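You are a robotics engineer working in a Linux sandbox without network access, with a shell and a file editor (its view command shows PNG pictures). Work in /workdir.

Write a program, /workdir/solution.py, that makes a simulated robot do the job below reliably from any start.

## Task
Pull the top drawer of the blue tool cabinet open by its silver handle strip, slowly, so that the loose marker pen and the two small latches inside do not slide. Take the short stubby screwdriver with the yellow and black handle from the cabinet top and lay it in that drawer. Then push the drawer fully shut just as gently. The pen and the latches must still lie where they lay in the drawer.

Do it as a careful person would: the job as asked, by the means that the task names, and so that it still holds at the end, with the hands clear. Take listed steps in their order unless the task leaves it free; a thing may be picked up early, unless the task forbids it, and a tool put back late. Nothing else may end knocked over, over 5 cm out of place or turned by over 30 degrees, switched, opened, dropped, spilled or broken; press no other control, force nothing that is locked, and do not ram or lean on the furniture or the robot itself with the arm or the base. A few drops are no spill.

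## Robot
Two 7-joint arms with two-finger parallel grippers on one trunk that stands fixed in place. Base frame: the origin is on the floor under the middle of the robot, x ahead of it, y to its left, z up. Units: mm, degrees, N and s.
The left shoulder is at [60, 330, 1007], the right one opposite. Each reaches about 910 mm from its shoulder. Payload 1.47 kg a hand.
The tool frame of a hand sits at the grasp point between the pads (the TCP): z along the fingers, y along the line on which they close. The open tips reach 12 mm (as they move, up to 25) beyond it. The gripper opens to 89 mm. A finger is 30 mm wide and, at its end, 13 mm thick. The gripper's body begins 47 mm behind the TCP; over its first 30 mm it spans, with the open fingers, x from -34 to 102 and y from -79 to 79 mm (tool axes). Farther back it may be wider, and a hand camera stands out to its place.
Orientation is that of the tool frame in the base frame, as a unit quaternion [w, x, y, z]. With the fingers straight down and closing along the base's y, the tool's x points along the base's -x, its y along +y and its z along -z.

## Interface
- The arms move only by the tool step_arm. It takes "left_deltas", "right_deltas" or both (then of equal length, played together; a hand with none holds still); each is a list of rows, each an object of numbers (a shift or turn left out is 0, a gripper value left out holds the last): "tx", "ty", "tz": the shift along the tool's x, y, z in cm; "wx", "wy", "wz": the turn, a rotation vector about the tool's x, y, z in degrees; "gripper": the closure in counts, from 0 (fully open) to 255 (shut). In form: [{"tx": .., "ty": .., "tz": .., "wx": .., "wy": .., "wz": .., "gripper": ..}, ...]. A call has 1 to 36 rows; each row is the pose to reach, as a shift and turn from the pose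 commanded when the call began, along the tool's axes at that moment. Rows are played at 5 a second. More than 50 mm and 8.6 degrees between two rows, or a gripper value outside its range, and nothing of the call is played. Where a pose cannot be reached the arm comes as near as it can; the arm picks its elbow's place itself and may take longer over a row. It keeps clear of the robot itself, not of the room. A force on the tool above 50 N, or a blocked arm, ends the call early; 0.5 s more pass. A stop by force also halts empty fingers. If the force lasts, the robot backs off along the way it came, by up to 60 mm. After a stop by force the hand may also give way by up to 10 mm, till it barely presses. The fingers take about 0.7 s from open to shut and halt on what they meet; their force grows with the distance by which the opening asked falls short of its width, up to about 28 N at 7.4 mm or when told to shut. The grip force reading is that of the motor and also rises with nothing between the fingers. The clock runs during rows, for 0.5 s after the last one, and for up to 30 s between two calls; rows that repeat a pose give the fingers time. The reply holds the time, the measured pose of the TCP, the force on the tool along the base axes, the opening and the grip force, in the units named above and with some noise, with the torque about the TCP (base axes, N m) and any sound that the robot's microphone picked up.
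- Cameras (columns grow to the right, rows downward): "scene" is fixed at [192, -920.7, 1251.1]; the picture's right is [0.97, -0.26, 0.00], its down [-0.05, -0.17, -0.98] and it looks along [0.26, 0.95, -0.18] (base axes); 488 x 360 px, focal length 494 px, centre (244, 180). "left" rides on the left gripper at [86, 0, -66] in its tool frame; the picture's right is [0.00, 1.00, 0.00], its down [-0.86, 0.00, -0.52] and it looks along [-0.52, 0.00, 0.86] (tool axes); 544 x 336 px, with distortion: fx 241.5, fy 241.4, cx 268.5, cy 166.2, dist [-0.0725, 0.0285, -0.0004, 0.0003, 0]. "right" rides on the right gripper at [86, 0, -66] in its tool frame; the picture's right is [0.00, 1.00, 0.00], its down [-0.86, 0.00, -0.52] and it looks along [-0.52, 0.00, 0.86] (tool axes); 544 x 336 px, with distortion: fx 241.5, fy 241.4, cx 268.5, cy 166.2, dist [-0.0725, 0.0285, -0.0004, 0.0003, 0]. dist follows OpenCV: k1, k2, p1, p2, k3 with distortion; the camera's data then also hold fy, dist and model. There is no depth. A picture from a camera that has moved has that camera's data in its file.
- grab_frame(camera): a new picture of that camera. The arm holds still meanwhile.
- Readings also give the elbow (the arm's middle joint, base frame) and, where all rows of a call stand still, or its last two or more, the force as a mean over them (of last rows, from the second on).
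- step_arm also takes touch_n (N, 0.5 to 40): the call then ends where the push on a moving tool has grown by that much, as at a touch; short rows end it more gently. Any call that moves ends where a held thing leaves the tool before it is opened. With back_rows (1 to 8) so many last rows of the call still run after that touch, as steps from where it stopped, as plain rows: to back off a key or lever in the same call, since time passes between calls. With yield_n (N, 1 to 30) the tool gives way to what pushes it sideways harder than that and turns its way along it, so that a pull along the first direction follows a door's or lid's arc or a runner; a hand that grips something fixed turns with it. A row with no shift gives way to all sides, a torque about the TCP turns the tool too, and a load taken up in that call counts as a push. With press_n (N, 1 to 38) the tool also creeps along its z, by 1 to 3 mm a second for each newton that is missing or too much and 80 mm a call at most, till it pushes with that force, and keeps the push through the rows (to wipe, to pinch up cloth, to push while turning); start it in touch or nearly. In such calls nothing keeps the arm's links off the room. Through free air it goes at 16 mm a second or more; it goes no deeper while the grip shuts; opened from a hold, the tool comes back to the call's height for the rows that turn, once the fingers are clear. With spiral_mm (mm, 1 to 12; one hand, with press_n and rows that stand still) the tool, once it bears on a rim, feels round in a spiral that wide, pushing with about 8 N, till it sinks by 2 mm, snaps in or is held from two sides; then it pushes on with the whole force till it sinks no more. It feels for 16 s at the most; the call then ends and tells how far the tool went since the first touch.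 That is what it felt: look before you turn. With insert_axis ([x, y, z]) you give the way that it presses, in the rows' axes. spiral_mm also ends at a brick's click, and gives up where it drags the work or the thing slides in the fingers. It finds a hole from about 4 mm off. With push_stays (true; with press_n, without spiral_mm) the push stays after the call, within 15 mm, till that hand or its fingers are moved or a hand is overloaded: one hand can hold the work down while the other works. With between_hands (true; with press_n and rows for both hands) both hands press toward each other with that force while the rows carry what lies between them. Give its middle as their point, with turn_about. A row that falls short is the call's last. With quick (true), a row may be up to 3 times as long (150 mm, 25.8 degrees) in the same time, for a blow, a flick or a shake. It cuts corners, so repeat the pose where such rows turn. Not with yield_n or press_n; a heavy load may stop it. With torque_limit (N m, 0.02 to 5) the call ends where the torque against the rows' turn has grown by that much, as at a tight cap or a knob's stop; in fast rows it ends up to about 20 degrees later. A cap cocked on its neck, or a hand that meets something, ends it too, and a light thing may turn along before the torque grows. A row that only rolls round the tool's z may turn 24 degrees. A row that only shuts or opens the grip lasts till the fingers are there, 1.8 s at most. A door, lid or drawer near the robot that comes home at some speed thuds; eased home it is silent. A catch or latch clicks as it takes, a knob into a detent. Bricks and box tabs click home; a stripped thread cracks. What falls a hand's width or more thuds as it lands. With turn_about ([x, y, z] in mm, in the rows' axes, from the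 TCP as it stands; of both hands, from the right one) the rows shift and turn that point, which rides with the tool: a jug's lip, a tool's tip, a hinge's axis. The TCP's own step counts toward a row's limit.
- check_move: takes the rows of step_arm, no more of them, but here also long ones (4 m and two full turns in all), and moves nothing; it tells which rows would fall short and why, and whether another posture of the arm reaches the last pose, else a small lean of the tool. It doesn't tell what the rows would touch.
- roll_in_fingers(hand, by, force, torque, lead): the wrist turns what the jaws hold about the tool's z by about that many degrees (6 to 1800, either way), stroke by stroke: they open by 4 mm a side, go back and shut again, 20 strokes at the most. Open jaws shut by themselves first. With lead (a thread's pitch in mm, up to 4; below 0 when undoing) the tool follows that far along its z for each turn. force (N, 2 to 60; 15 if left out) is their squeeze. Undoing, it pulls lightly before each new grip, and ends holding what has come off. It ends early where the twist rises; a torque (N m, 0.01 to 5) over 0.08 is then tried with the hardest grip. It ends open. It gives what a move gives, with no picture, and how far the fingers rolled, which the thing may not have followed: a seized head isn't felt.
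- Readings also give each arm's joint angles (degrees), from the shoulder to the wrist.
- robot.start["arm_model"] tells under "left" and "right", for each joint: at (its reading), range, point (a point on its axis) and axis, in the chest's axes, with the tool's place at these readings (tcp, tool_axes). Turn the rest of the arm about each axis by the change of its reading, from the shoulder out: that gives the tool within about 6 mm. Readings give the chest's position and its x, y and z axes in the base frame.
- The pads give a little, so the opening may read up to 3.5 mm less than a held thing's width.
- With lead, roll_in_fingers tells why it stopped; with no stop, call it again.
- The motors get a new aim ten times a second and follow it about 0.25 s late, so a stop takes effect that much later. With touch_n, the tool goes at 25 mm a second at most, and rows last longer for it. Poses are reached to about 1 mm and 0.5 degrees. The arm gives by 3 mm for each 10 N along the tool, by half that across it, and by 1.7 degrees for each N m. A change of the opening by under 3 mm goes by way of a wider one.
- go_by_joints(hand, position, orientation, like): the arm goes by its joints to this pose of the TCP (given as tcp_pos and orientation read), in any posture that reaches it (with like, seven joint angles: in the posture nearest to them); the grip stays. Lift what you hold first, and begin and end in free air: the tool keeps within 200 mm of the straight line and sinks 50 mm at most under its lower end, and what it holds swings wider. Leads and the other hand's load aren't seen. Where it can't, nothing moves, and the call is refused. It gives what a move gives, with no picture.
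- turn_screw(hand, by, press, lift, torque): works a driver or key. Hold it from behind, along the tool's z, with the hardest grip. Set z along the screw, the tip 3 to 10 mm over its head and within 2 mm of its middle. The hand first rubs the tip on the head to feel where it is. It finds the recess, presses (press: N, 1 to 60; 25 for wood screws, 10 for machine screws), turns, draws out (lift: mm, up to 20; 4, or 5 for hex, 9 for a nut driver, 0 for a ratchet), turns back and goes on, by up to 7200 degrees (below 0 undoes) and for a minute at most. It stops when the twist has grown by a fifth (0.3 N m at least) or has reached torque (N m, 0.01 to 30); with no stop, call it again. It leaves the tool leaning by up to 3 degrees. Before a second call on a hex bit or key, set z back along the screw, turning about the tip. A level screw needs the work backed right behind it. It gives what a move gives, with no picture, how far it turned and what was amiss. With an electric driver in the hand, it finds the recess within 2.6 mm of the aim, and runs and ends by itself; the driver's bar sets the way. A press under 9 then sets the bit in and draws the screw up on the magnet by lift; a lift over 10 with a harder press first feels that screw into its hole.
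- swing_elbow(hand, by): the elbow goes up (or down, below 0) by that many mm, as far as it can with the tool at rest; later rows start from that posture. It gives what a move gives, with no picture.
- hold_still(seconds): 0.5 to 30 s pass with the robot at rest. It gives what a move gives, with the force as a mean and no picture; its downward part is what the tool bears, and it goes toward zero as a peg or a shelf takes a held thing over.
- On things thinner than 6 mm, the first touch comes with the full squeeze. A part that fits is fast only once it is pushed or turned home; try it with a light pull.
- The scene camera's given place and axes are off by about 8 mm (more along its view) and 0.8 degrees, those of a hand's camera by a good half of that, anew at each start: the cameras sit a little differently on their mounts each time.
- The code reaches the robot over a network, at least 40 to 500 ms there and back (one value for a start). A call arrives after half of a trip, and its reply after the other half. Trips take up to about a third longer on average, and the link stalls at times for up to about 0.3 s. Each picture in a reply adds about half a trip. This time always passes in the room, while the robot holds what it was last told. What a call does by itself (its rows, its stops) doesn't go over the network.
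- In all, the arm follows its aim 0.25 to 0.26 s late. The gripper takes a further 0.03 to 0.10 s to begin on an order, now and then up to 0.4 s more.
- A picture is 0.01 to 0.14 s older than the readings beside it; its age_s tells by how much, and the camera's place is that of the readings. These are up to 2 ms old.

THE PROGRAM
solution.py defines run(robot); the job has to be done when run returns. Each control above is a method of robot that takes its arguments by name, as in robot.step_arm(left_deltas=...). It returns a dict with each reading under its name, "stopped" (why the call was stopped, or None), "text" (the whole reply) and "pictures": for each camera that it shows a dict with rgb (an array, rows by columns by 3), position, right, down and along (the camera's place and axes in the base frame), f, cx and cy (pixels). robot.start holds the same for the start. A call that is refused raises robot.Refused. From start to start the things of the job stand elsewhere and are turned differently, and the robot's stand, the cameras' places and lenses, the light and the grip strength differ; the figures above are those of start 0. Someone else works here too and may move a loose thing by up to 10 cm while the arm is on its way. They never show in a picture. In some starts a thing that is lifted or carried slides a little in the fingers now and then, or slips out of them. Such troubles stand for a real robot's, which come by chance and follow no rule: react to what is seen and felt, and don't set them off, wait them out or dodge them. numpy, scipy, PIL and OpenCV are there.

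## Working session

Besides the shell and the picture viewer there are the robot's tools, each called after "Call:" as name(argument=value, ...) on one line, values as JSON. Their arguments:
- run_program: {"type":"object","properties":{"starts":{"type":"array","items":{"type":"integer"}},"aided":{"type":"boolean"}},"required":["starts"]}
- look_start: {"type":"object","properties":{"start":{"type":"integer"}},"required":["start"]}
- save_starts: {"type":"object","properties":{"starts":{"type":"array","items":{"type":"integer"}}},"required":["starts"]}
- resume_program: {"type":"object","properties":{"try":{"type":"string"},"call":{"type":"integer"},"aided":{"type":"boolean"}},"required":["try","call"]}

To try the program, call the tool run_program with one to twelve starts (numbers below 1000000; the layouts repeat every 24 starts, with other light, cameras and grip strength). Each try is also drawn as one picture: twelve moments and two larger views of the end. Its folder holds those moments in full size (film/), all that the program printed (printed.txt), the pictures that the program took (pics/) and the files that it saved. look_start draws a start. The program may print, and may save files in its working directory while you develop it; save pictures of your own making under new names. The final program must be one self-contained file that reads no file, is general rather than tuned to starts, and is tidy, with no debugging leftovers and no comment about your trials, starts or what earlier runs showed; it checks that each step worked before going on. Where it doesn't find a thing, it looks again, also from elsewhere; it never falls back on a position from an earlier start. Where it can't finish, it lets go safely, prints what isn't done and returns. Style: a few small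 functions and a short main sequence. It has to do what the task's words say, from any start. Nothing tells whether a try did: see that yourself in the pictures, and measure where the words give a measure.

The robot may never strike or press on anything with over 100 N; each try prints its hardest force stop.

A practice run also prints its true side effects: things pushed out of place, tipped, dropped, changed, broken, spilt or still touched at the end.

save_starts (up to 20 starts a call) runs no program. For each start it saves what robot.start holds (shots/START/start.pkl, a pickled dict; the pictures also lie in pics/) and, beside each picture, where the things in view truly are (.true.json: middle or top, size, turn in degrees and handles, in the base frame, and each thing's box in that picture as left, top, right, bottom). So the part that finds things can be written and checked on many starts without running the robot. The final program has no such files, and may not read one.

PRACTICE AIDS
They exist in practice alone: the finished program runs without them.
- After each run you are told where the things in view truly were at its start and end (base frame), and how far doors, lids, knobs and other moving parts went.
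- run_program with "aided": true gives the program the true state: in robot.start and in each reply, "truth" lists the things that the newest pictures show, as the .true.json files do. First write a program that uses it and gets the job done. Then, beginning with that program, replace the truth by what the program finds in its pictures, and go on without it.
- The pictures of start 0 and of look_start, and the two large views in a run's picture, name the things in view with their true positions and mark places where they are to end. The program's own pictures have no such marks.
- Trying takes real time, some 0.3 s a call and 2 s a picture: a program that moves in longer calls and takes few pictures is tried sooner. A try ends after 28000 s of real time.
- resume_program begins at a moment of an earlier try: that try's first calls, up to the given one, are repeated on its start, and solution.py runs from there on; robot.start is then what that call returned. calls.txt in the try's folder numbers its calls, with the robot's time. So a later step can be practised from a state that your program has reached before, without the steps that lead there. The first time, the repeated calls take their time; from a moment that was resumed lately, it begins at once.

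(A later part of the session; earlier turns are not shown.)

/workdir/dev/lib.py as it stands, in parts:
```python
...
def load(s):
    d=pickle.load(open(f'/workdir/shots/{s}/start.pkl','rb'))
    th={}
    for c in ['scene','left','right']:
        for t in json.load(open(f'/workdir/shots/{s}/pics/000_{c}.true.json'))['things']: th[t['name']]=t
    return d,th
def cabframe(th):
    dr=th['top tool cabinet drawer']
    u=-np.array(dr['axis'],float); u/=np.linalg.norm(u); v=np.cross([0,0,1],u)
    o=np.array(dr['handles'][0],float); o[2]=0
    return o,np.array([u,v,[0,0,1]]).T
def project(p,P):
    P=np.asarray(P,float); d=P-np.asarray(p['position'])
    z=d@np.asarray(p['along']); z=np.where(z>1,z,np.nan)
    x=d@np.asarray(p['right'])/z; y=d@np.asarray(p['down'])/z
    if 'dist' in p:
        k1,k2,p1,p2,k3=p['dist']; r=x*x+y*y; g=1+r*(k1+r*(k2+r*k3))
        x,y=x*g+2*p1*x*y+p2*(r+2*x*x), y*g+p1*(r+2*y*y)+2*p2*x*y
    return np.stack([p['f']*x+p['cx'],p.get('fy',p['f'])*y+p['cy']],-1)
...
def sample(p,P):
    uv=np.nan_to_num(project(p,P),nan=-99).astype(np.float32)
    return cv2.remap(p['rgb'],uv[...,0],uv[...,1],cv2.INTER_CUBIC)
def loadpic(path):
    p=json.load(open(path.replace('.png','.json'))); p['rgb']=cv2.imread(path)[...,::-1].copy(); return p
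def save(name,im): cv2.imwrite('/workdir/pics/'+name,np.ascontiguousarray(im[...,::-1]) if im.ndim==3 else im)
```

View /workdir/pics/z.png

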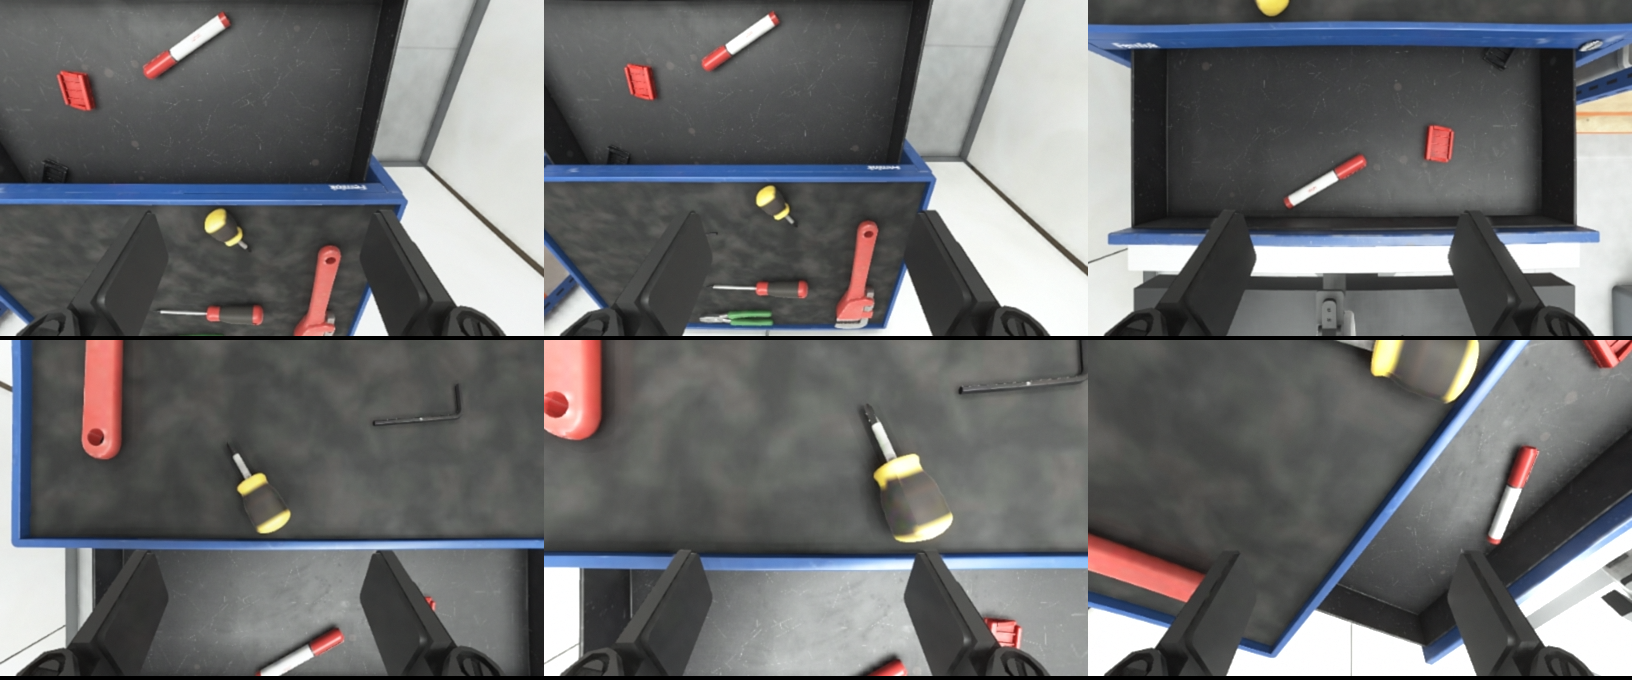

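```bash
cd /workdir/dev; cat > m5.py <<'EOF'
from lib import *
ims=[]
for f,c,yaw in (('068',(626,105),31),('070',(632,30),19)):
    p=loadpic(f'/workdir/runs/005_start4/pics/{f}_left.png'); print(p['position'],p['along'])
    a=np.array([np.cos(np.radians(yaw)),np.sin(np.radians(yaw)),0]); b=np.cross([0,0,1],a)
    S,T=np.meshgrid(np.arange(-70,70,.1),np.arange(30,-30,-.1))
    m=sample(p,np.array([*c,976.5])+S[...,None]*a+T[...,None]*b).copy()
    for s in range(-60,70,10): x=int((s+70)*10); cv2.line(m,(x,0),(x,600),(0,160,255),1); cv2.putText(m,str(s),(x+2,12),0,0.45,(255,0,0))
    for t in range(-20,30,10): y=int((30-t)*10); cv2.line(m,(0,y),(1400,y),(0,160,255),1); cv2.putText(m,str(t),(2,y-2),0,0.45,(255,0,0))
    ims.append(m)
save('z.png',np.vstack(ims))
EOF
python3 m5.py
```

```text
[420.7, -0.6, 1231.3] [-0.0042, 0.0031, -1.0]
[608.9, 92.6, 1201.7] [0.0025, -0.0016, -1.0]
```

View /workdir/pics/z.png

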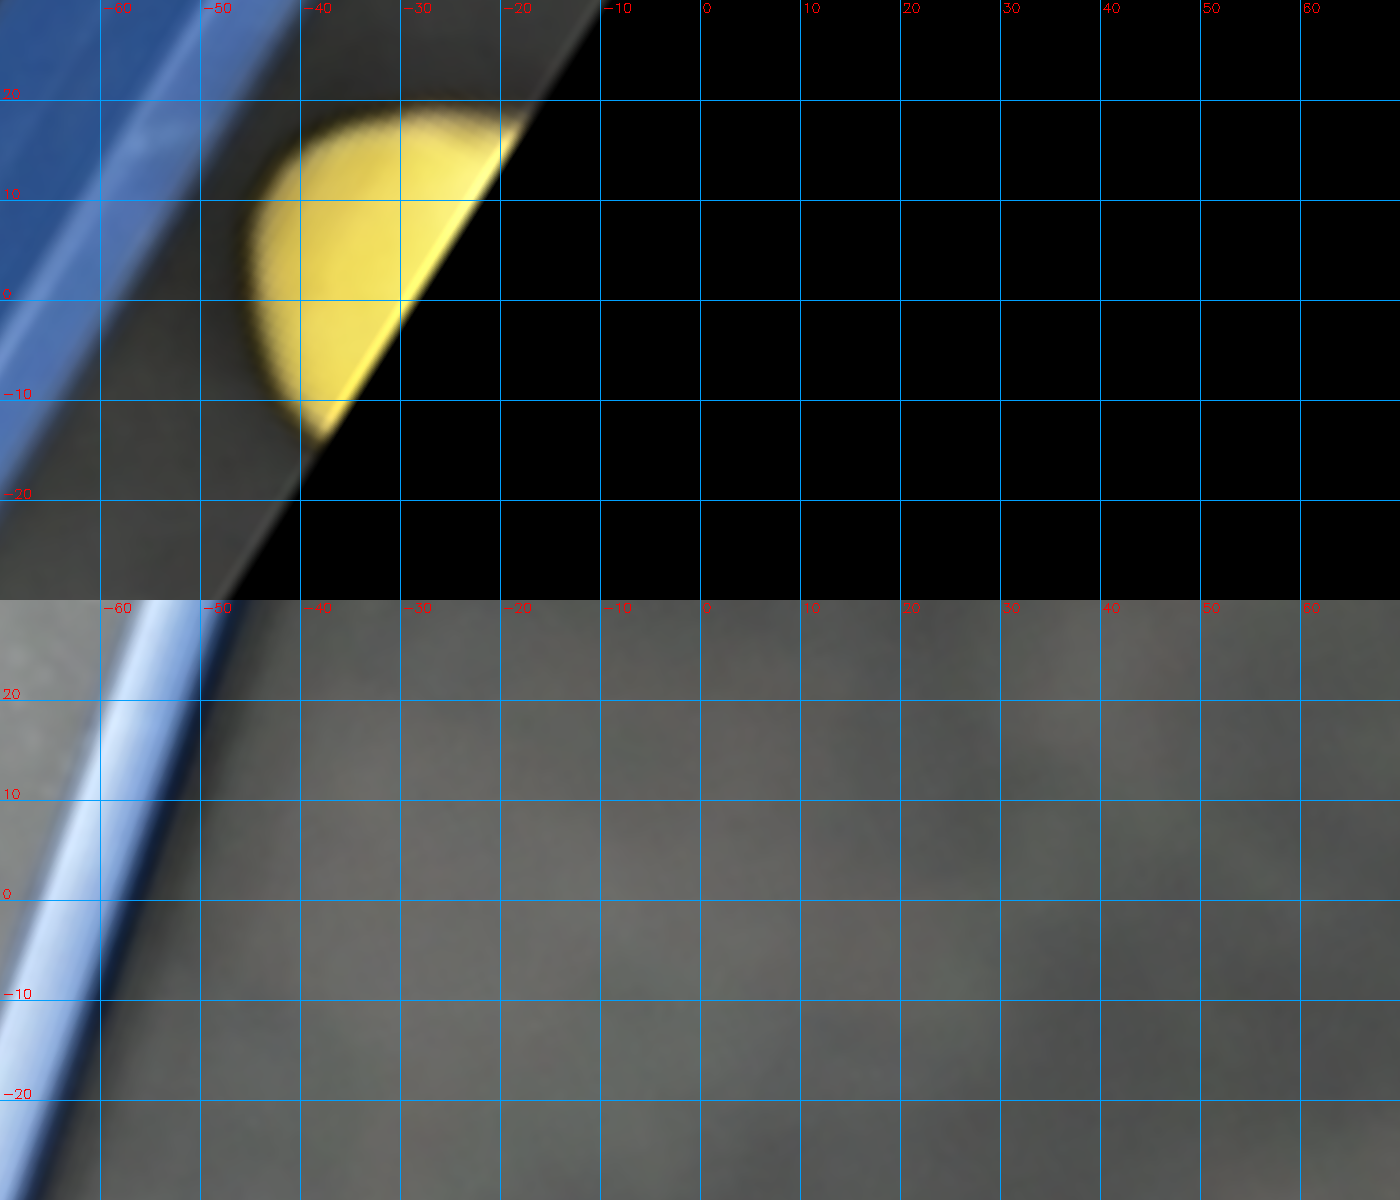

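```bash
cd /workdir/dev; sed -i "s/('068',(626,105),31),('070',(632,30),19)/('070',(626,105),31),('072',(632,30),19)/" m5.py; python3 m5.py
cat > m6.py <<'EOF'
from lib import *
# edges of the furniture, measured along image columns, triangulated over the views of try 005
def prof(f,v,z,us,run='005_start4'):
    p=loadpic(f'/workdir/runs/{run}/pics/{f}_left.png')
    P=np.stack([566+us,us*0+v,us*0+z],-1)[None]
    m=sample(p,P)[0].astype(float); b=(m[:,2]-m[:,0])/(m.sum(1)+30)
    e=np.flatnonzero(np.diff((b>0.09).astype(int)))
    return np.round(us[e],1),p['position']
us=np.arange(-320,520,.25)
for f in ('060','065','068','070','072'):
    for z in (970,930):
        print(f,z,*prof(f,60,z,us))
for f,u in (('070',100),('070',30),('065',60)):
    p=loadpic(f'/workdir/runs/005_start4/pics/{f}_left.png'); vs=np.arange(250,420,.25)
    m=sample(p,np.stack([vs*0+566+u,vs,vs*0+970],-1)[None])[0].astype(float); b=(m[:,2]-m[:,0])/(m.sum(1)+30)
    print(f,vs[np.flatnonzero(np.diff((b>0.09).astype(int)))])
EOF
python3 m6.py
```

```text
[608.9, 92.6, 1201.7] [0.0025, -0.0016, -1.0]
[610.0, 91.7, 1131.1] [0.003, -0.0012, -1.0]
060 970 [-32.2   6.2] [362.5, 151.0, 1216.5]
060 930 [-4.5 40. ] [362.5, 151.0, 1216.5]
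065 970 [-29.    5.5 428.8 461.2] [364.4, 150.5, 1265.7]
065 930 [ -5.8  33.5 515. ] [364.4, 150.5, 1265.7]
068 970 [-232.8 -217.2  -14.5   15. ] [420.7, -0.6, 1231.3]
068 930 [-247.2 -228.8    5.5   39.8] [420.7, -0.6, 1231.3]
070 970 [ 4.2 12.8] [608.9, 92.6, 1201.7]
070 930 [-3.   7.8] [608.9, 92.6, 1201.7]
072 970 [ 5.5 13. ] [610.0, 91.7, 1131.1]
072 930 [-5.2  5.5] [610.0, 91.7, 1131.1]
070 [330.5 350.5]
070 [331.5  350.75]
065 [321.25 335.5 ]
```

View /workdir/pics/z.png

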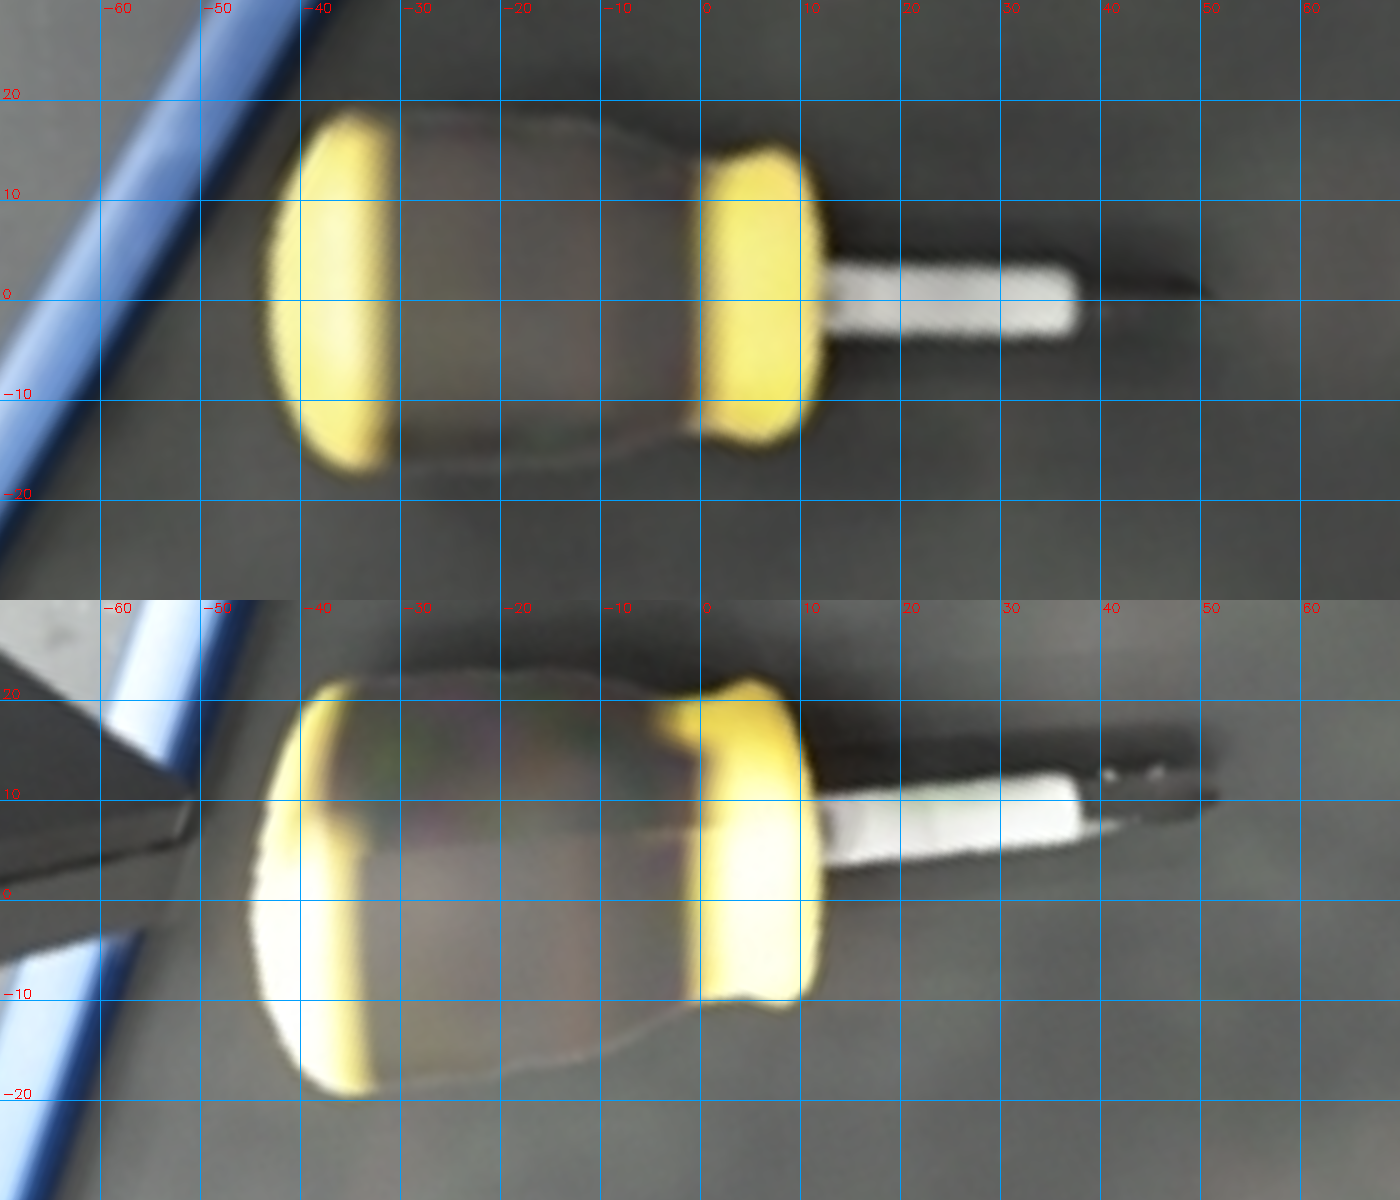

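```bash
mkdir -p /workdir/dev/src; cd /workdir/dev; cat > src/a_head.py <<'EOF'
"""Open the tool cabinet's top drawer, lay the stubby screwdriver in it and shut it again.

Units are mm, degrees and N; poses are 4 x 4 matrices. Once the cabinet is found, all poses are in
its frame: origin on the floor under the middle of its front, x into it, y to its left, z up.
"""
import itertools

import cv2
import numpy as np
from scipy import ndimage
from scipy.optimize import least_squares
from scipy.spatial.transform import Rotation

# The cabinet and its top drawer.
DEPTH, HALF_WIDTH, RIM_WIDTH, WALL_X = 460, 343, 9, 490
MAT_Z, RIM_Z, TOOLS_Z = 960, 970, 993
STRIP_Z, STRIP_OUT, STRIP_THICKNESS = 916, 34, 24
DRAWER_HALF_WIDTH, PANEL_THICKNESS = 300, 19
FLOOR_Z, CONTENTS_Z, PANEL_Z = 852, 872, 934
TRAVEL, CATCH_LENGTH = 250, 22

# The screwdriver, from the middle of its handle: place along the axis, radius, look from there on.
DARK, YELLOW, STEEL = 0, 1, 2
PROFILE = np.array([(-25.5, 0, YELLOW), (-24.5, 8, YELLOW), (-21, 14.5, YELLOW), (-17, 17.3, YELLOW),
                    (-13.5, 17.3, DARK), (8, 16.3, DARK), (17.5, 13, YELLOW), (25, 14, YELLOW),
                    (29, 10, YELLOW), (30, 3.2, STEEL), (56, 3.2, DARK), (69, 1, DARK)])
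AXIS_HEIGHT = 16.5

# The robot.
FULL_OPENING, TIP_REACH, FINGER_HALF_WIDTH = 89, 25, 15
WRIST_BACK, WRIST_OFFSET, WRIST_REACH = 247, 76, 640
CAMERA_PLACE, CAMERA_LEAN = (86, 0, -66), 31.2
MAST = (-125, 0)
CARRY_Z, HOVER_Z = 1040, 1120

# Maps of the cabinet from above.
CELL = 2
MAP_X, MAP_Y = np.mgrid[-400:540:CELL, -420:420:CELL]
ON_MAT = (np.abs(MAP_X - DEPTH / 2) < DEPTH / 2 - RIM_WIDTH) & (np.abs(MAP_Y) < HALF_WIDTH - RIM_WIDTH)


class Trouble(Exception):
    """A step of the job did not work."""


# ---------------------------------------------------------------- geometry

def shift(x=0.0, y=0.0, z=0.0):
    """Translations; the arguments may be arrays."""
    offset = np.stack(np.broadcast_arrays(x, y, z), -1)
    pose = np.tile(np.eye(4), offset.shape[:-1] + (1, 1))
    pose[..., :3, 3] = offset
    return pose


def turn(axis, degrees):
    """Rotations about x, y or z; the angle may be an array."""
    i, j = {"x": (1, 2), "y": (2, 0), "z": (0, 1)}[axis]
    angle = np.radians(degrees)
    pose = np.tile(np.eye(4), np.shape(angle) + (1, 1))
    pose[..., i, i] = pose[..., j, j] = np.cos(angle)
    pose[..., j, i], pose[..., i, j] = np.sin(angle), -np.sin(angle)
    return pose


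def hand_down(heading, pitch=0.0, roll=0.0):
    """Fingers down with the camera toward heading; pitch swings the fingertips that way."""
    return turn("z", heading) @ turn("x", roll) @ turn("y", -pitch) @ turn("x", 180)


def apply(pose, points):
    return np.asarray(points) @ np.swapaxes(pose[..., :3, :3], -1, -2) + pose[..., None, :3, 3]


def heading_of(vector):
    return np.degrees(np.arctan2(vector[1], vector[0]))


def grid(*axes):
    """All combinations of the given values, one row each."""
    return np.array(list(itertools.product(*axes)), float)


EOF
cat > src/b_see.py <<'EOF'
# ---------------------------------------------------------------- seeing

def sample(picture, layers, points):
    """Values of picture-sized layers where the points appear; 0 outside of the picture."""
    local = apply(picture["view"], points)
    depth = np.maximum(local[..., 2], 1e-3)
    x, y = (np.clip(local[..., i] / depth, -2, 2) for i in (0, 1))
    k1, k2, p1, p2, k3 = picture["dist"]
    r = x * x + y * y
    gain = 1 + r * (k1 + r * (k2 + r * k3))
    column = picture["cx"] + picture["f"] * (x * gain + 2 * p1 * x * y + p2 * (r + 2 * x * x))
    row = picture["cy"] + picture["fy"] * (y * gain + 2 * p2 * x * y + p1 * (r + 2 * y * y))
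    return cv2.remap(np.float32(layers), np.float32(column), np.float32(row), cv2.INTER_LINEAR)


def in_frame(picture, frame):
    """The picture with the transform that takes points of that frame into its camera."""
    camera = shift(*picture["position"])
    camera[:3, :3] = np.transpose([picture["right"], picture["down"], picture["along"]])
    return dict(picture, view=np.linalg.inv(camera) @ frame)


def from_above(picture, layers, z):
    return sample(picture, layers, np.stack(np.broadcast_arrays(MAP_X, MAP_Y, z), -1))


def ramp(value, low, high):
    return np.clip((value - low) / (high - low), 0, 1)


def best_fit(score, guesses, steps):
    """The level pose, near one of the guesses (x, y, yaw), with the highest score; and that score."""
    def rate(rows):
        parts = np.array_split(rows, len(rows) // 1000 + 1)
        return np.concatenate([score(shift(p[:, 0], p[:, 1]) @ turn("z", p[:, 2])) for p in parts])

    around = grid(*[(0, -1, 1)] * 3) * steps
    found = guesses[np.argsort(-rate(guesses))[:12]]
    for scale in np.repeat(0.5 ** np.arange(1, 6), 2):
        near = found[:, None] + around * scale
        found = near[np.arange(len(near)), rate(near.reshape(-1, 3)).reshape(len(near), -1).argmax(1)]
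    scores = rate(found)
    x, y, yaw = found[scores.argmax()]
    return shift(x, y) @ turn("z", yaw), scores.max()


def blueness(picture):
    red, green, blue = np.moveaxis(np.float32(picture["rgb"]), -1, 0)
    return ramp((blue - red) / (red + green + blue + 30), 0.07, 0.17)


def see_cabinet(pictures):
    """The cabinet's pose from the blue rim around its dark mat, or None."""
    inner = HALF_WIDTH - RIM_WIDTH
    front = grid([RIM_WIDTH], np.linspace(-inner + 15, inner - 15, 24), [RIM_Z])
    side = grid(np.linspace(30, 330, 10), [inner], [MAT_Z + 3])
    rim = np.vstack([front - (6, 0, 0), side + (0, 6, 4), (side + (0, 6, 4)) * (1, -1, 1)])
    mat = np.vstack([front + (6, 0, 0), side - (0, 6, 3), (side - (0, 6, 3)) * (1, -1, 1)])
    layers = []
    for picture in pictures:
        blue = blueness(picture)
        dark = ramp(picture["rgb"].mean(2), 140, 100) * (1 - blue)
        layers.append([ndimage.gaussian_filter(layer, 1.5) for layer in (blue, dark)])

    def score(poses):
        return np.mean([sample(picture, blue, apply(poses, rim)) * sample(picture, dark, apply(poses, mat))
                        for picture, (blue, dark) in zip(pictures, layers)], (0, 2))

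    guesses = grid(range(350, 850, 10), range(-450, 451, 25), range(-70, 71, 2))
    pose, quality = best_fit(score, guesses, (10, 25, 2))
    return pose if quality > 0.0 else None, quality


def screwdriver_surface():
    """Points on the screwdriver, their normals scaled by area, and their looks."""
    points, normals, looks = [], [], []
    for (x0, r0, look), (x1, r1, _) in zip(PROFILE, PROFILE[1:]):
        length = np.hypot(x1 - x0, r1 - r0)
        rings = int(length // 4 + 1)
        for part, angle in grid((np.arange(rings) + 0.5) / rings, np.radians(range(-120, 121, 20))):
            radius, out = r0 + part * (r1 - r0), np.array([0, np.sin(angle), np.cos(angle)])
            points.append((x0 + part * (x1 - x0), 0, AXIS_HEIGHT) + radius * out)
            normals.append(((r0 - r1, 0, 0) + (x1 - x0) * out) * radius / rings)
            looks.append(int(look))
    return np.array(points), np.array(normals), np.array(looks)


def balanced(picture, region, z):
    """The picture's colours as multiples of the grey ground in that region of the map."""
    seen = from_above(picture, picture["rgb"], z)[region]
    seen = seen[seen.min(1) > 0]
    return picture["rgb"] / np.maximum(np.median(seen if len(seen) else [[64] * 3], 0), 10)


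def see_screwdriver(picture, region, z):
    """The pose of the screwdriver lying at height z within that region of the map, or None."""
    red, green, blue = np.moveaxis(balanced(picture, region, z), -1, 0)
    light = np.minimum(red, green)
    steel = ramp(light, 1.5, 2.1) * ramp(light / (np.maximum(red, np.maximum(green, blue)) + 0.01), 0.6, 0.75)
    yellow = steel * ramp(1 - blue / (light + 0.01), 0.12, 0.3)
    spots = ndimage.gaussian_filter(from_above(picture, yellow, z + AXIS_HEIGHT) * region, 10 / CELL)
    if spots.max() < 0.08:
        return None, 0
    yellow = np.maximum(yellow, ramp(picture["rgb"][..., :2].min(2), 235, 250) * steel * 0.8)
    layers = ndimage.gaussian_filter(np.dstack([1 - yellow, yellow, steel]), (0.8, 0.8, 0))
    points, normals, looks = screwdriver_surface()
    worth = np.array([0.3, 1, 1])[looks]

    def score(poses):
        poses = shift(z=z) @ poses
        to_camera = np.linalg.inv(picture["view"] @ poses)[:, None, :3, 3] - points
        facing = (to_camera * normals).sum(2) / np.linalg.norm(to_camera, axis=2)
        weight = np.maximum(facing, 0) * worth
        match = sample(picture, layers, apply(poses, points))[:, np.arange(len(looks)), looks]
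        return (weight * match).sum(1) / weight.sum(1)

    peak = np.unravel_index(spots.argmax(), spots.shape)
    guesses = grid(range(-36, 37, 6), range(-36, 37, 6), range(0, 360, 15)) + (MAP_X[peak], MAP_Y[peak], 0)
    pose, quality = best_fit(score, guesses, (6, 6, 15))
    return shift(z=z) @ pose if quality > 0.0 else None, quality


EOF
cat > t1.py <<'EOF'
import sys,time
exec(open('src/a_head.py').read()+open('src/b_see.py').read())
import lib
np.set_printoptions(precision=1,suppress=True,linewidth=170)
for s in range(int(sys.argv[1]),int(sys.argv[2])):
    d,th=lib.load(s); o,R=lib.cabframe(th); C=np.eye(4); C[:3,:3]=R; C[:3,3]=o+33*R[:,0]
    t=time.time()
    P,q=see_cabinet([in_frame(d['pictures'][c],np.eye(4)) for c in('left','right')])
    E=np.linalg.inv(C)@P
    print(s,'cab',E[:2,3],round(heading_of(E[:3,0]),2),round(float(q),2),round(time.time()-t,1),end=' | ')
    sd=th['stubby screwdriver']; S=np.linalg.inv(C)@shift(*sd['centre'])@turn('z',sd['yaw'])@shift(-22)
    for c in('left','right'):
        t=time.time()
        T,q=see_screwdriver(in_frame(d['pictures'][c],C),ON_MAT,MAT_Z)
        if T is None: print(c,None,end=' ')
        else: print(c,(T-S)[:2,3],round(heading_of((np.linalg.inv(S)@T)[:3,0])),round(float(q),2),round(time.time()-t,1),end=' ')
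    print()
EOF
python3 t1.py 0 40
```

```text
0 cab [-3.5 -3.3] 0.5 0.45 3.6 | left [18.6  7.5] -118 0.76 1.3 right [33.5  3. ] -104 0.55 1.3 
1 cab [-3.5 -1.6] 1.25 0.34 2.8 | left None right [ 1.6 -3.9] 4 0.83 1.1 
2 cab [3.7 0. ] 0.63 0.45 3.4 | left None right [11.2 -4.5] 10 0.81 1.1 
3 cab [-0.7 -4.7] -0.12 0.68 2.7 | left [-7.   7.8] 1 0.83 1.3 right [ 5.7 -2.5] 9 0.85 1.1 
4 cab [ 3.1 -6.2] 0.06 0.63 3.7 | left [-2.3 -6.9] 4 0.83 1.1 right [-64.8 -18.5] 153 0.71 1.1 
5 cab [1.2 4.7] 0.88 0.6 3.7 | left [-5.3  4. ] -7 0.8 1.3 right [9.6 8.7] -10 0.81 1.3 
6 cab [-1.6 -6.2] 0.5 0.72 3.5 | left [ 6.8 -6.9] 9 0.8 1.4 right [2.3 2.9] 12 0.77 1.2 
7 cab [-9.1  9.4] -0.19 0.58 4.0 | left [-4.7  7.3] -5 0.83 1.3 right [-8.8 -6.7] 1 0.87 1.4 
8 cab [-2.2 -3.1] 0.75 0.66 3.8 | left [-3.1  4.7] -7 0.81 1.4 right [1.3 9.2] -10 0.77 1.2 
9 cab [-7.2 12.5] 0.56 0.59 4.1 | left [-8.4  3.3] 1 0.83 1.3 right [-12.7   2.6] -147 0.56 1.4 
10 cab [0.2 3.9] 0.31 0.6 4.2 | left [ 3.1 -2.2] -3 0.87 0.9 right [-2.9 -0.5] 2 0.87 1.1 
11 cab [-2.2 -2.3] 0.44 0.71 3.7 | left [32.   8.9] -100 0.58 1.3 right [-1.5  0.4] -7 0.79 1.1 
12 cab [2.1 2.3] 0.19 0.73 3.6 | left [ 3.5 -4.7] -18 0.83 1.2 right [12.5  5.5] -5 0.85 1.1 
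13 cab [-7.9 -5.5] 0.56 0.53 4.0 | left [-9.   5.6] -3 0.85 1.1 right None 
14 cab [ -4.1 -10.2] 0.75 0.49 3.6 | left [-6.9 -2. ] -7 0.69 1.3 right [ 6.1 -5.1] -8 0.83 1.1 
15 cab [-1.6 -3.9] 0.06 0.55 3.0 | left [-8.2  1.1] -1 0.84 1.2 right None 
16 cab [-6.3 10.2] -0.38 0.59 3.7 | left [ -1.  -28.6] 109 0.71 1.3 right [-9.3 -9.2] 0 0.83 1.1 
17 cab [8.4 3.1] -0.12 0.7 3.3 | left [ -0.6 -50.1] 2 0.38 1.3 right [12.3  2.6] 9 0.79 1.0 
18 cab [-2.9 -3.9] 0.63 0.38 3.2 | left [-1. 10.] -142 0.86 1.1 right [23.6 15.8] -121 0.86 1.2 
19 cab [-0.7  0.8] 0.38 0.73 3.0 | left [13.9  5.3] -144 0.84 1.0 right [2.7 3. ] -6 0.84 1.0 
20 cab [-0.7  6.2] 0.06 0.66 2.4 | left [-0.2 -6.4] -10 0.78 0.8 right [2.9 6.9] -10 0.78 0.8 
21 cab [ -3.8 -11.7] 0.5 0.63 2.4 | left [-7.2  2.6] -5 0.88 0.8 right [-6.8 -1.2] -3 0.78 0.8 
22 cab [-0.4  0. ] -0.38 0.6 2.3 | left [ 8.1 -6.9] -10 0.83 0.9 right [-3.5 -8. ] -11 0.75 0.8 
23 cab [ 2.8 -3.9] 0.12 0.8 2.3 | left [ 9.8 -1.9] 9 0.82 0.8 right [ 33.4 -10.4] 116 0.71 0.8 
24 cab [-0.6 -1.8] -0.0 0.47 2.3 | left [-1.5  0.5] -8 0.8 0.8 right [36.6 10.7] -103 0.55 0.8 
25 cab [ -0.7 -12.5] 0.12 0.45 2.2 | left None right [ 0.8 -1.9] 5 0.83 0.9 
26 cab [3.7 1.6] 0.56 0.43 2.1 | left None right [10.2  0.6] 11 0.83 0.8 
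27 cab [-3.5  8.6] 0.56 0.49 2.1 | left [-8.9  6.7] 0 0.82 0.9 right [ 8.8 10.5] 10 0.8 0.8 
28 cab [-5.1 -2.3] -0.25 0.61 2.2 | left [-5.3 -2.2] 3 0.83 0.9 right None 
29 cab [-1.9  3.1] -0.12 0.5 2.3 | left [20.1  8. ] -121 0.79 1.0 right [ 0.1 -5.3] -13 0.81 1.0 
30 cab [7.4 8.6] 0.06 0.69 4.0 | left [ 9.  -3.1] 6 0.77 1.6 right [18.  10.7] 11 0.82 1.3 
31 cab [ 5.2 -7. ] 0.5 0.62 4.0 | left [ 0.7 -1.1] -5 0.86 1.4 right [8.8 0. ] 2 0.88 1.3 
32 cab [5.2 0.8] -0.25 0.69 4.0 | left [12.1 -0.7] -10 0.81 1.2 right [15.7 -4.8] -20 0.65 1.1 
33 cab [3.7 3.1] -0.25 0.62 3.5 | left [ 5.4 -5.1] 1 0.85 1.1 right [-13.   40.4] -122 0.41 0.8 
34 cab [ 4.  -3.9] -0.38 0.72 2.3 | left [ 3.7 -6.3] -4 0.89 0.8 right [12.9 -2.7] 1 0.86 0.8 
35 cab [-0.4 10.9] 0.5 0.62 2.1 | left [ 20.4 -39.6] -117 0.54 0.8 right [ 2.2 11.9] -6 0.86 0.9 
36 cab [  2.4 -14.8] 0.63 0.49 2.7 | left [ 22.4 -14.8] -13 0.8 0.8 right [-10.  -2.] -9 0.83 0.9 
37 cab [-0.4 -6.2] -0.25 0.5 3.0 | left [4.1 1.6] -4 0.88 0.9 right None 
38 cab [ 1.2 -3.1] -0.56 0.64 2.9 | left [-0.6  3.1] -10 0.77 0.9 right [ 9.9 -2.9] -9 0.86 0.8 
39 cab [ 0.6 -7. ] 0.88 0.53 2.6 | left [24.  15.7] -145 0.86 0.8 right None 
```

```bash
cd /workdir/dev; python3 - <<'EOF'
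s=open('src/b_see.py').read()
a=s.index('def screwdriver_surface')
s=s[:a]+'''def screwdriver_surface():
    """Points on the screwdriver, their normals scaled by area, and their looks."""
    points, normals, looks = [], [], []
    angles = np.radians(range(-140, 141, 20))
    for (x0, r0, look), (x1, r1, _) in zip(PROFILE, PROFILE[1:]):
        rings = int(np.hypot(x1 - x0, r1 - r0) // 5 + 1)
        for part, angle in grid((np.arange(rings) + 0.5) / rings, angles):
            radius, out = r0 + part * (r1 - r0), np.array([0, np.sin(angle), np.cos(angle)])
            points.append((x0 + part * (x1 - x0), 0, AXIS_HEIGHT) + radius * out)
            normals.append(((r0 - r1, 0, 0) + (x1 - x0) * out) * radius * (angles[1] - angles[0]) / rings)
            looks.append(int(look))
    return np.array(points), np.array(normals), np.array(looks)


def balanced(picture, region, z):
    """The picture's colours as multiples of the grey ground in that region of the map."""
    seen = from_above(picture, picture["rgb"], z)[region]
    seen = seen[seen.min(1) > 0]
    return picture["rgb"] / np.maximum(np.median(seen if len(seen) else [[64] * 3], 0), 10)


def see_screwdriver(picture, region, z):
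    """The pose of the screwdriver lying at height z within that region of the map, or None."""
    colours = balanced(picture, region, z) + 0.01
    light = colours[..., :2].min(2)
    bright = ramp(light, 1.5, 2.1) * ramp(light / colours.max(2), 0.6, 0.75)
    yellow = bright * ramp(1 - colours[..., 2] / light, 0.15, 0.3)
    spots = ndimage.gaussian_filter(from_above(picture, yellow, z + AXIS_HEIGHT) * region, 10 / CELL)
    if spots.max() < 0.04:
        return None, 0
    peak = np.unravel_index(spots.argmax(), spots.shape)
    glare = ndimage.binary_propagation(yellow > 0.5, mask=picture["rgb"][..., :2].min(2) > 240)
    yellow = np.maximum(yellow, glare)
    camera = np.linalg.inv(picture["view"])[:3, 3] - (MAP_X[peak], MAP_Y[peak], z + AXIS_HEIGHT)
    nearby = region & (np.hypot(MAP_X - MAP_X[peak], MAP_Y - MAP_Y[peak]) < 70)
    area = from_above(picture, yellow, z + AXIS_HEIGHT)[nearby].sum() * CELL ** 2 * camera[2] / np.linalg.norm(camera)
    layers = ndimage.gaussian_filter(np.dstack([1 - yellow, yellow, bright * (1 - yellow)]), (0.6, 0.6, 0))
    points, normals, looks = screwdriver_surface()
    parts = np.eye(3)[looks]

    def score(poses):
        poses = shift(z=z) @ poses
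        towards = camera @ poses[:, :3, :3] / np.linalg.norm(camera)
        facing = np.maximum(towards @ normals.T, 0)
        match = sample(picture, layers, apply(poses, points))[:, np.arange(len(looks)), looks]
        found, expected = (facing * match) @ parts, facing @ parts + 1
        expected[:, YELLOW] = (expected[:, YELLOW] + area) / 2
        return (found / expected) @ (0.25, 0.6, 0.15)

    guesses = grid(range(-36, 37, 6), range(-36, 37, 6), range(0, 360, 15)) + (MAP_X[peak], MAP_Y[peak], 0)
    pose, quality = best_fit(score, guesses, (6, 6, 15))
    return shift(z=z) @ pose if quality > 0.0 else None, quality


'''
open('src/b_see.py','w').write(s)
EOF
python3 t1.py 0 40 | cut -d'|' -f2 | cat -n
```

```text
     1	 left [-6.7 11.4] -7 0.7 0.8 right [26.4 37.7] -16 0.58 0.8 
     2	 left None right [ 2.2 -3.7] 5 0.8 0.7 
     3	 left None right [10.4 -4.7] 8 0.83 0.6 
     4	 left [-7.6  7.8] 0 0.76 0.8 right [ 6.1 -2. ] 10 0.8 0.8 
     5	 left [-1.7 -6.7] 5 0.78 0.7 right [-54.5 -13.3] 137 0.47 0.8 
     6	 left [-3.4  2.9] -9 0.75 0.7 right [9.6 9.1] -9 0.81 0.6 
     7	 left [ 5.1 -7.1] 5 0.79 0.7 right [2.5 2.7] 11 0.76 0.6 
     8	 left [-5.3  7.6] -4 0.83 0.7 right [-9.2 -6.7] 1 0.81 0.7 
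     9	 left [-2.6  4.3] -8 0.78 0.7 right [1.5 9.4] -10 0.79 0.7 
    10	 left [-7.8  3.3] 2 0.75 0.7 right [-23.    7.6] -110 0.57 0.7 
    11	 left [ 2.9 -2.2] -3 0.82 0.5 right [-2.9 -0.3] 3 0.81 0.5 
    12	 left [15.  -6.3] -158 0.64 0.6 right [-1.3  0.4] -7 0.83 0.5 
    13	 left [ 2. -3.] -13 0.81 0.7 right [11.5  5.7] -4 0.78 0.8 
    14	 left [-8.9  5.6] -3 0.81 0.8 right None 
    15	 left [-7.3 -1.6] -4 0.71 0.6 right [ 6.3 -5.3] -8 0.82 0.7 
    16	 left [-5.4  0.5] -1 0.68 0.6 right None 
    17	 left [-3.6 -3.9] -4 0.66 0.5 right [-8.1 -8.6] 0 0.72 0.6 
    18	 left [ 20.6 -38.6] 61 0.42 0.6 right [11.8  2.2] 7 0.78 0.6 
    19	 left [-9.5 12. ] 41 0.67 0.6 right [ 7.1 -3.7] -6 0.72 0.7 
    20	 left [-1.8 -3.7] -2 0.71 0.6 right [3.4 2.8] -7 0.78 0.7 
    21	 left [-0.4 -5.3] -9 0.8 0.6 right [3.1 6.9] -9 0.8 0.6 
    22	 left [-6.6  2.4] -5 0.83 0.6 right [-7.2 -2.3] -4 0.78 0.6 
    23	 left [ 7.5 -6.7] -10 0.81 0.5 right [-2.9 -8.2] -12 0.8 0.5 
    24	 left [ 9.1 -1.9] 8 0.83 0.7 right [11.5 -1.2] 4 0.66 0.6 
    25	 left [-1.1 -0.1] -9 0.74 0.6 right [34.3 38.4] -39 0.59 0.5 
    26	 left None right [ 1.3 -1.9] 6 0.79 0.8 
    27	 left None right [10.4  0.2] 11 0.84 0.6 
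    28	 left [-8.9  7.5] 1 0.79 0.8 right [ 8.4 10.4] 8 0.76 0.8 
    29	 left [-4.7 -1.7] 3 0.8 1.0 right None 
    30	 left [-3.7 -0.4] -7 0.72 0.9 right [ 0.3 -4.8] -12 0.81 0.8 
    31	 left [ 9.4 -2.9] 7 0.79 0.7 right [17.8 10.7] 9 0.81 0.7 
    32	 left [ 0.7 -1.1] -5 0.84 0.8 right [ 9.  -1.1] 1 0.79 0.7 
    33	 left [12.3 -0.9] -10 0.78 0.6 right [15.  -4.5] -19 0.72 0.8 
    34	 left [ 6.7 -4.9] 1 0.74 1.1 right [ 3.8 22.6] -152 0.45 1.0 
    35	 left [ 3.1 -6.5] -4 0.78 0.8 right [12.6 -2.7] 1 0.8 0.9 
    36	 left [ 10.1 -40.7] -147 0.59 0.8 right [ 2.6 11.9] -6 0.85 0.8 
    37	 left [ 20.2 -13.3] -9 0.82 0.9 right [-10.2  -1.8] -8 0.79 0.9 
    38	 left [4.3 1.6] -4 0.8 0.8 right None 
    39	 left [-1.1  3.7] -9 0.81 0.7 right [ 9.6 -2.9] -8 0.84 1.0 
    40	 left [10.7  1.3] -2 0.71 0.9 right None 
```

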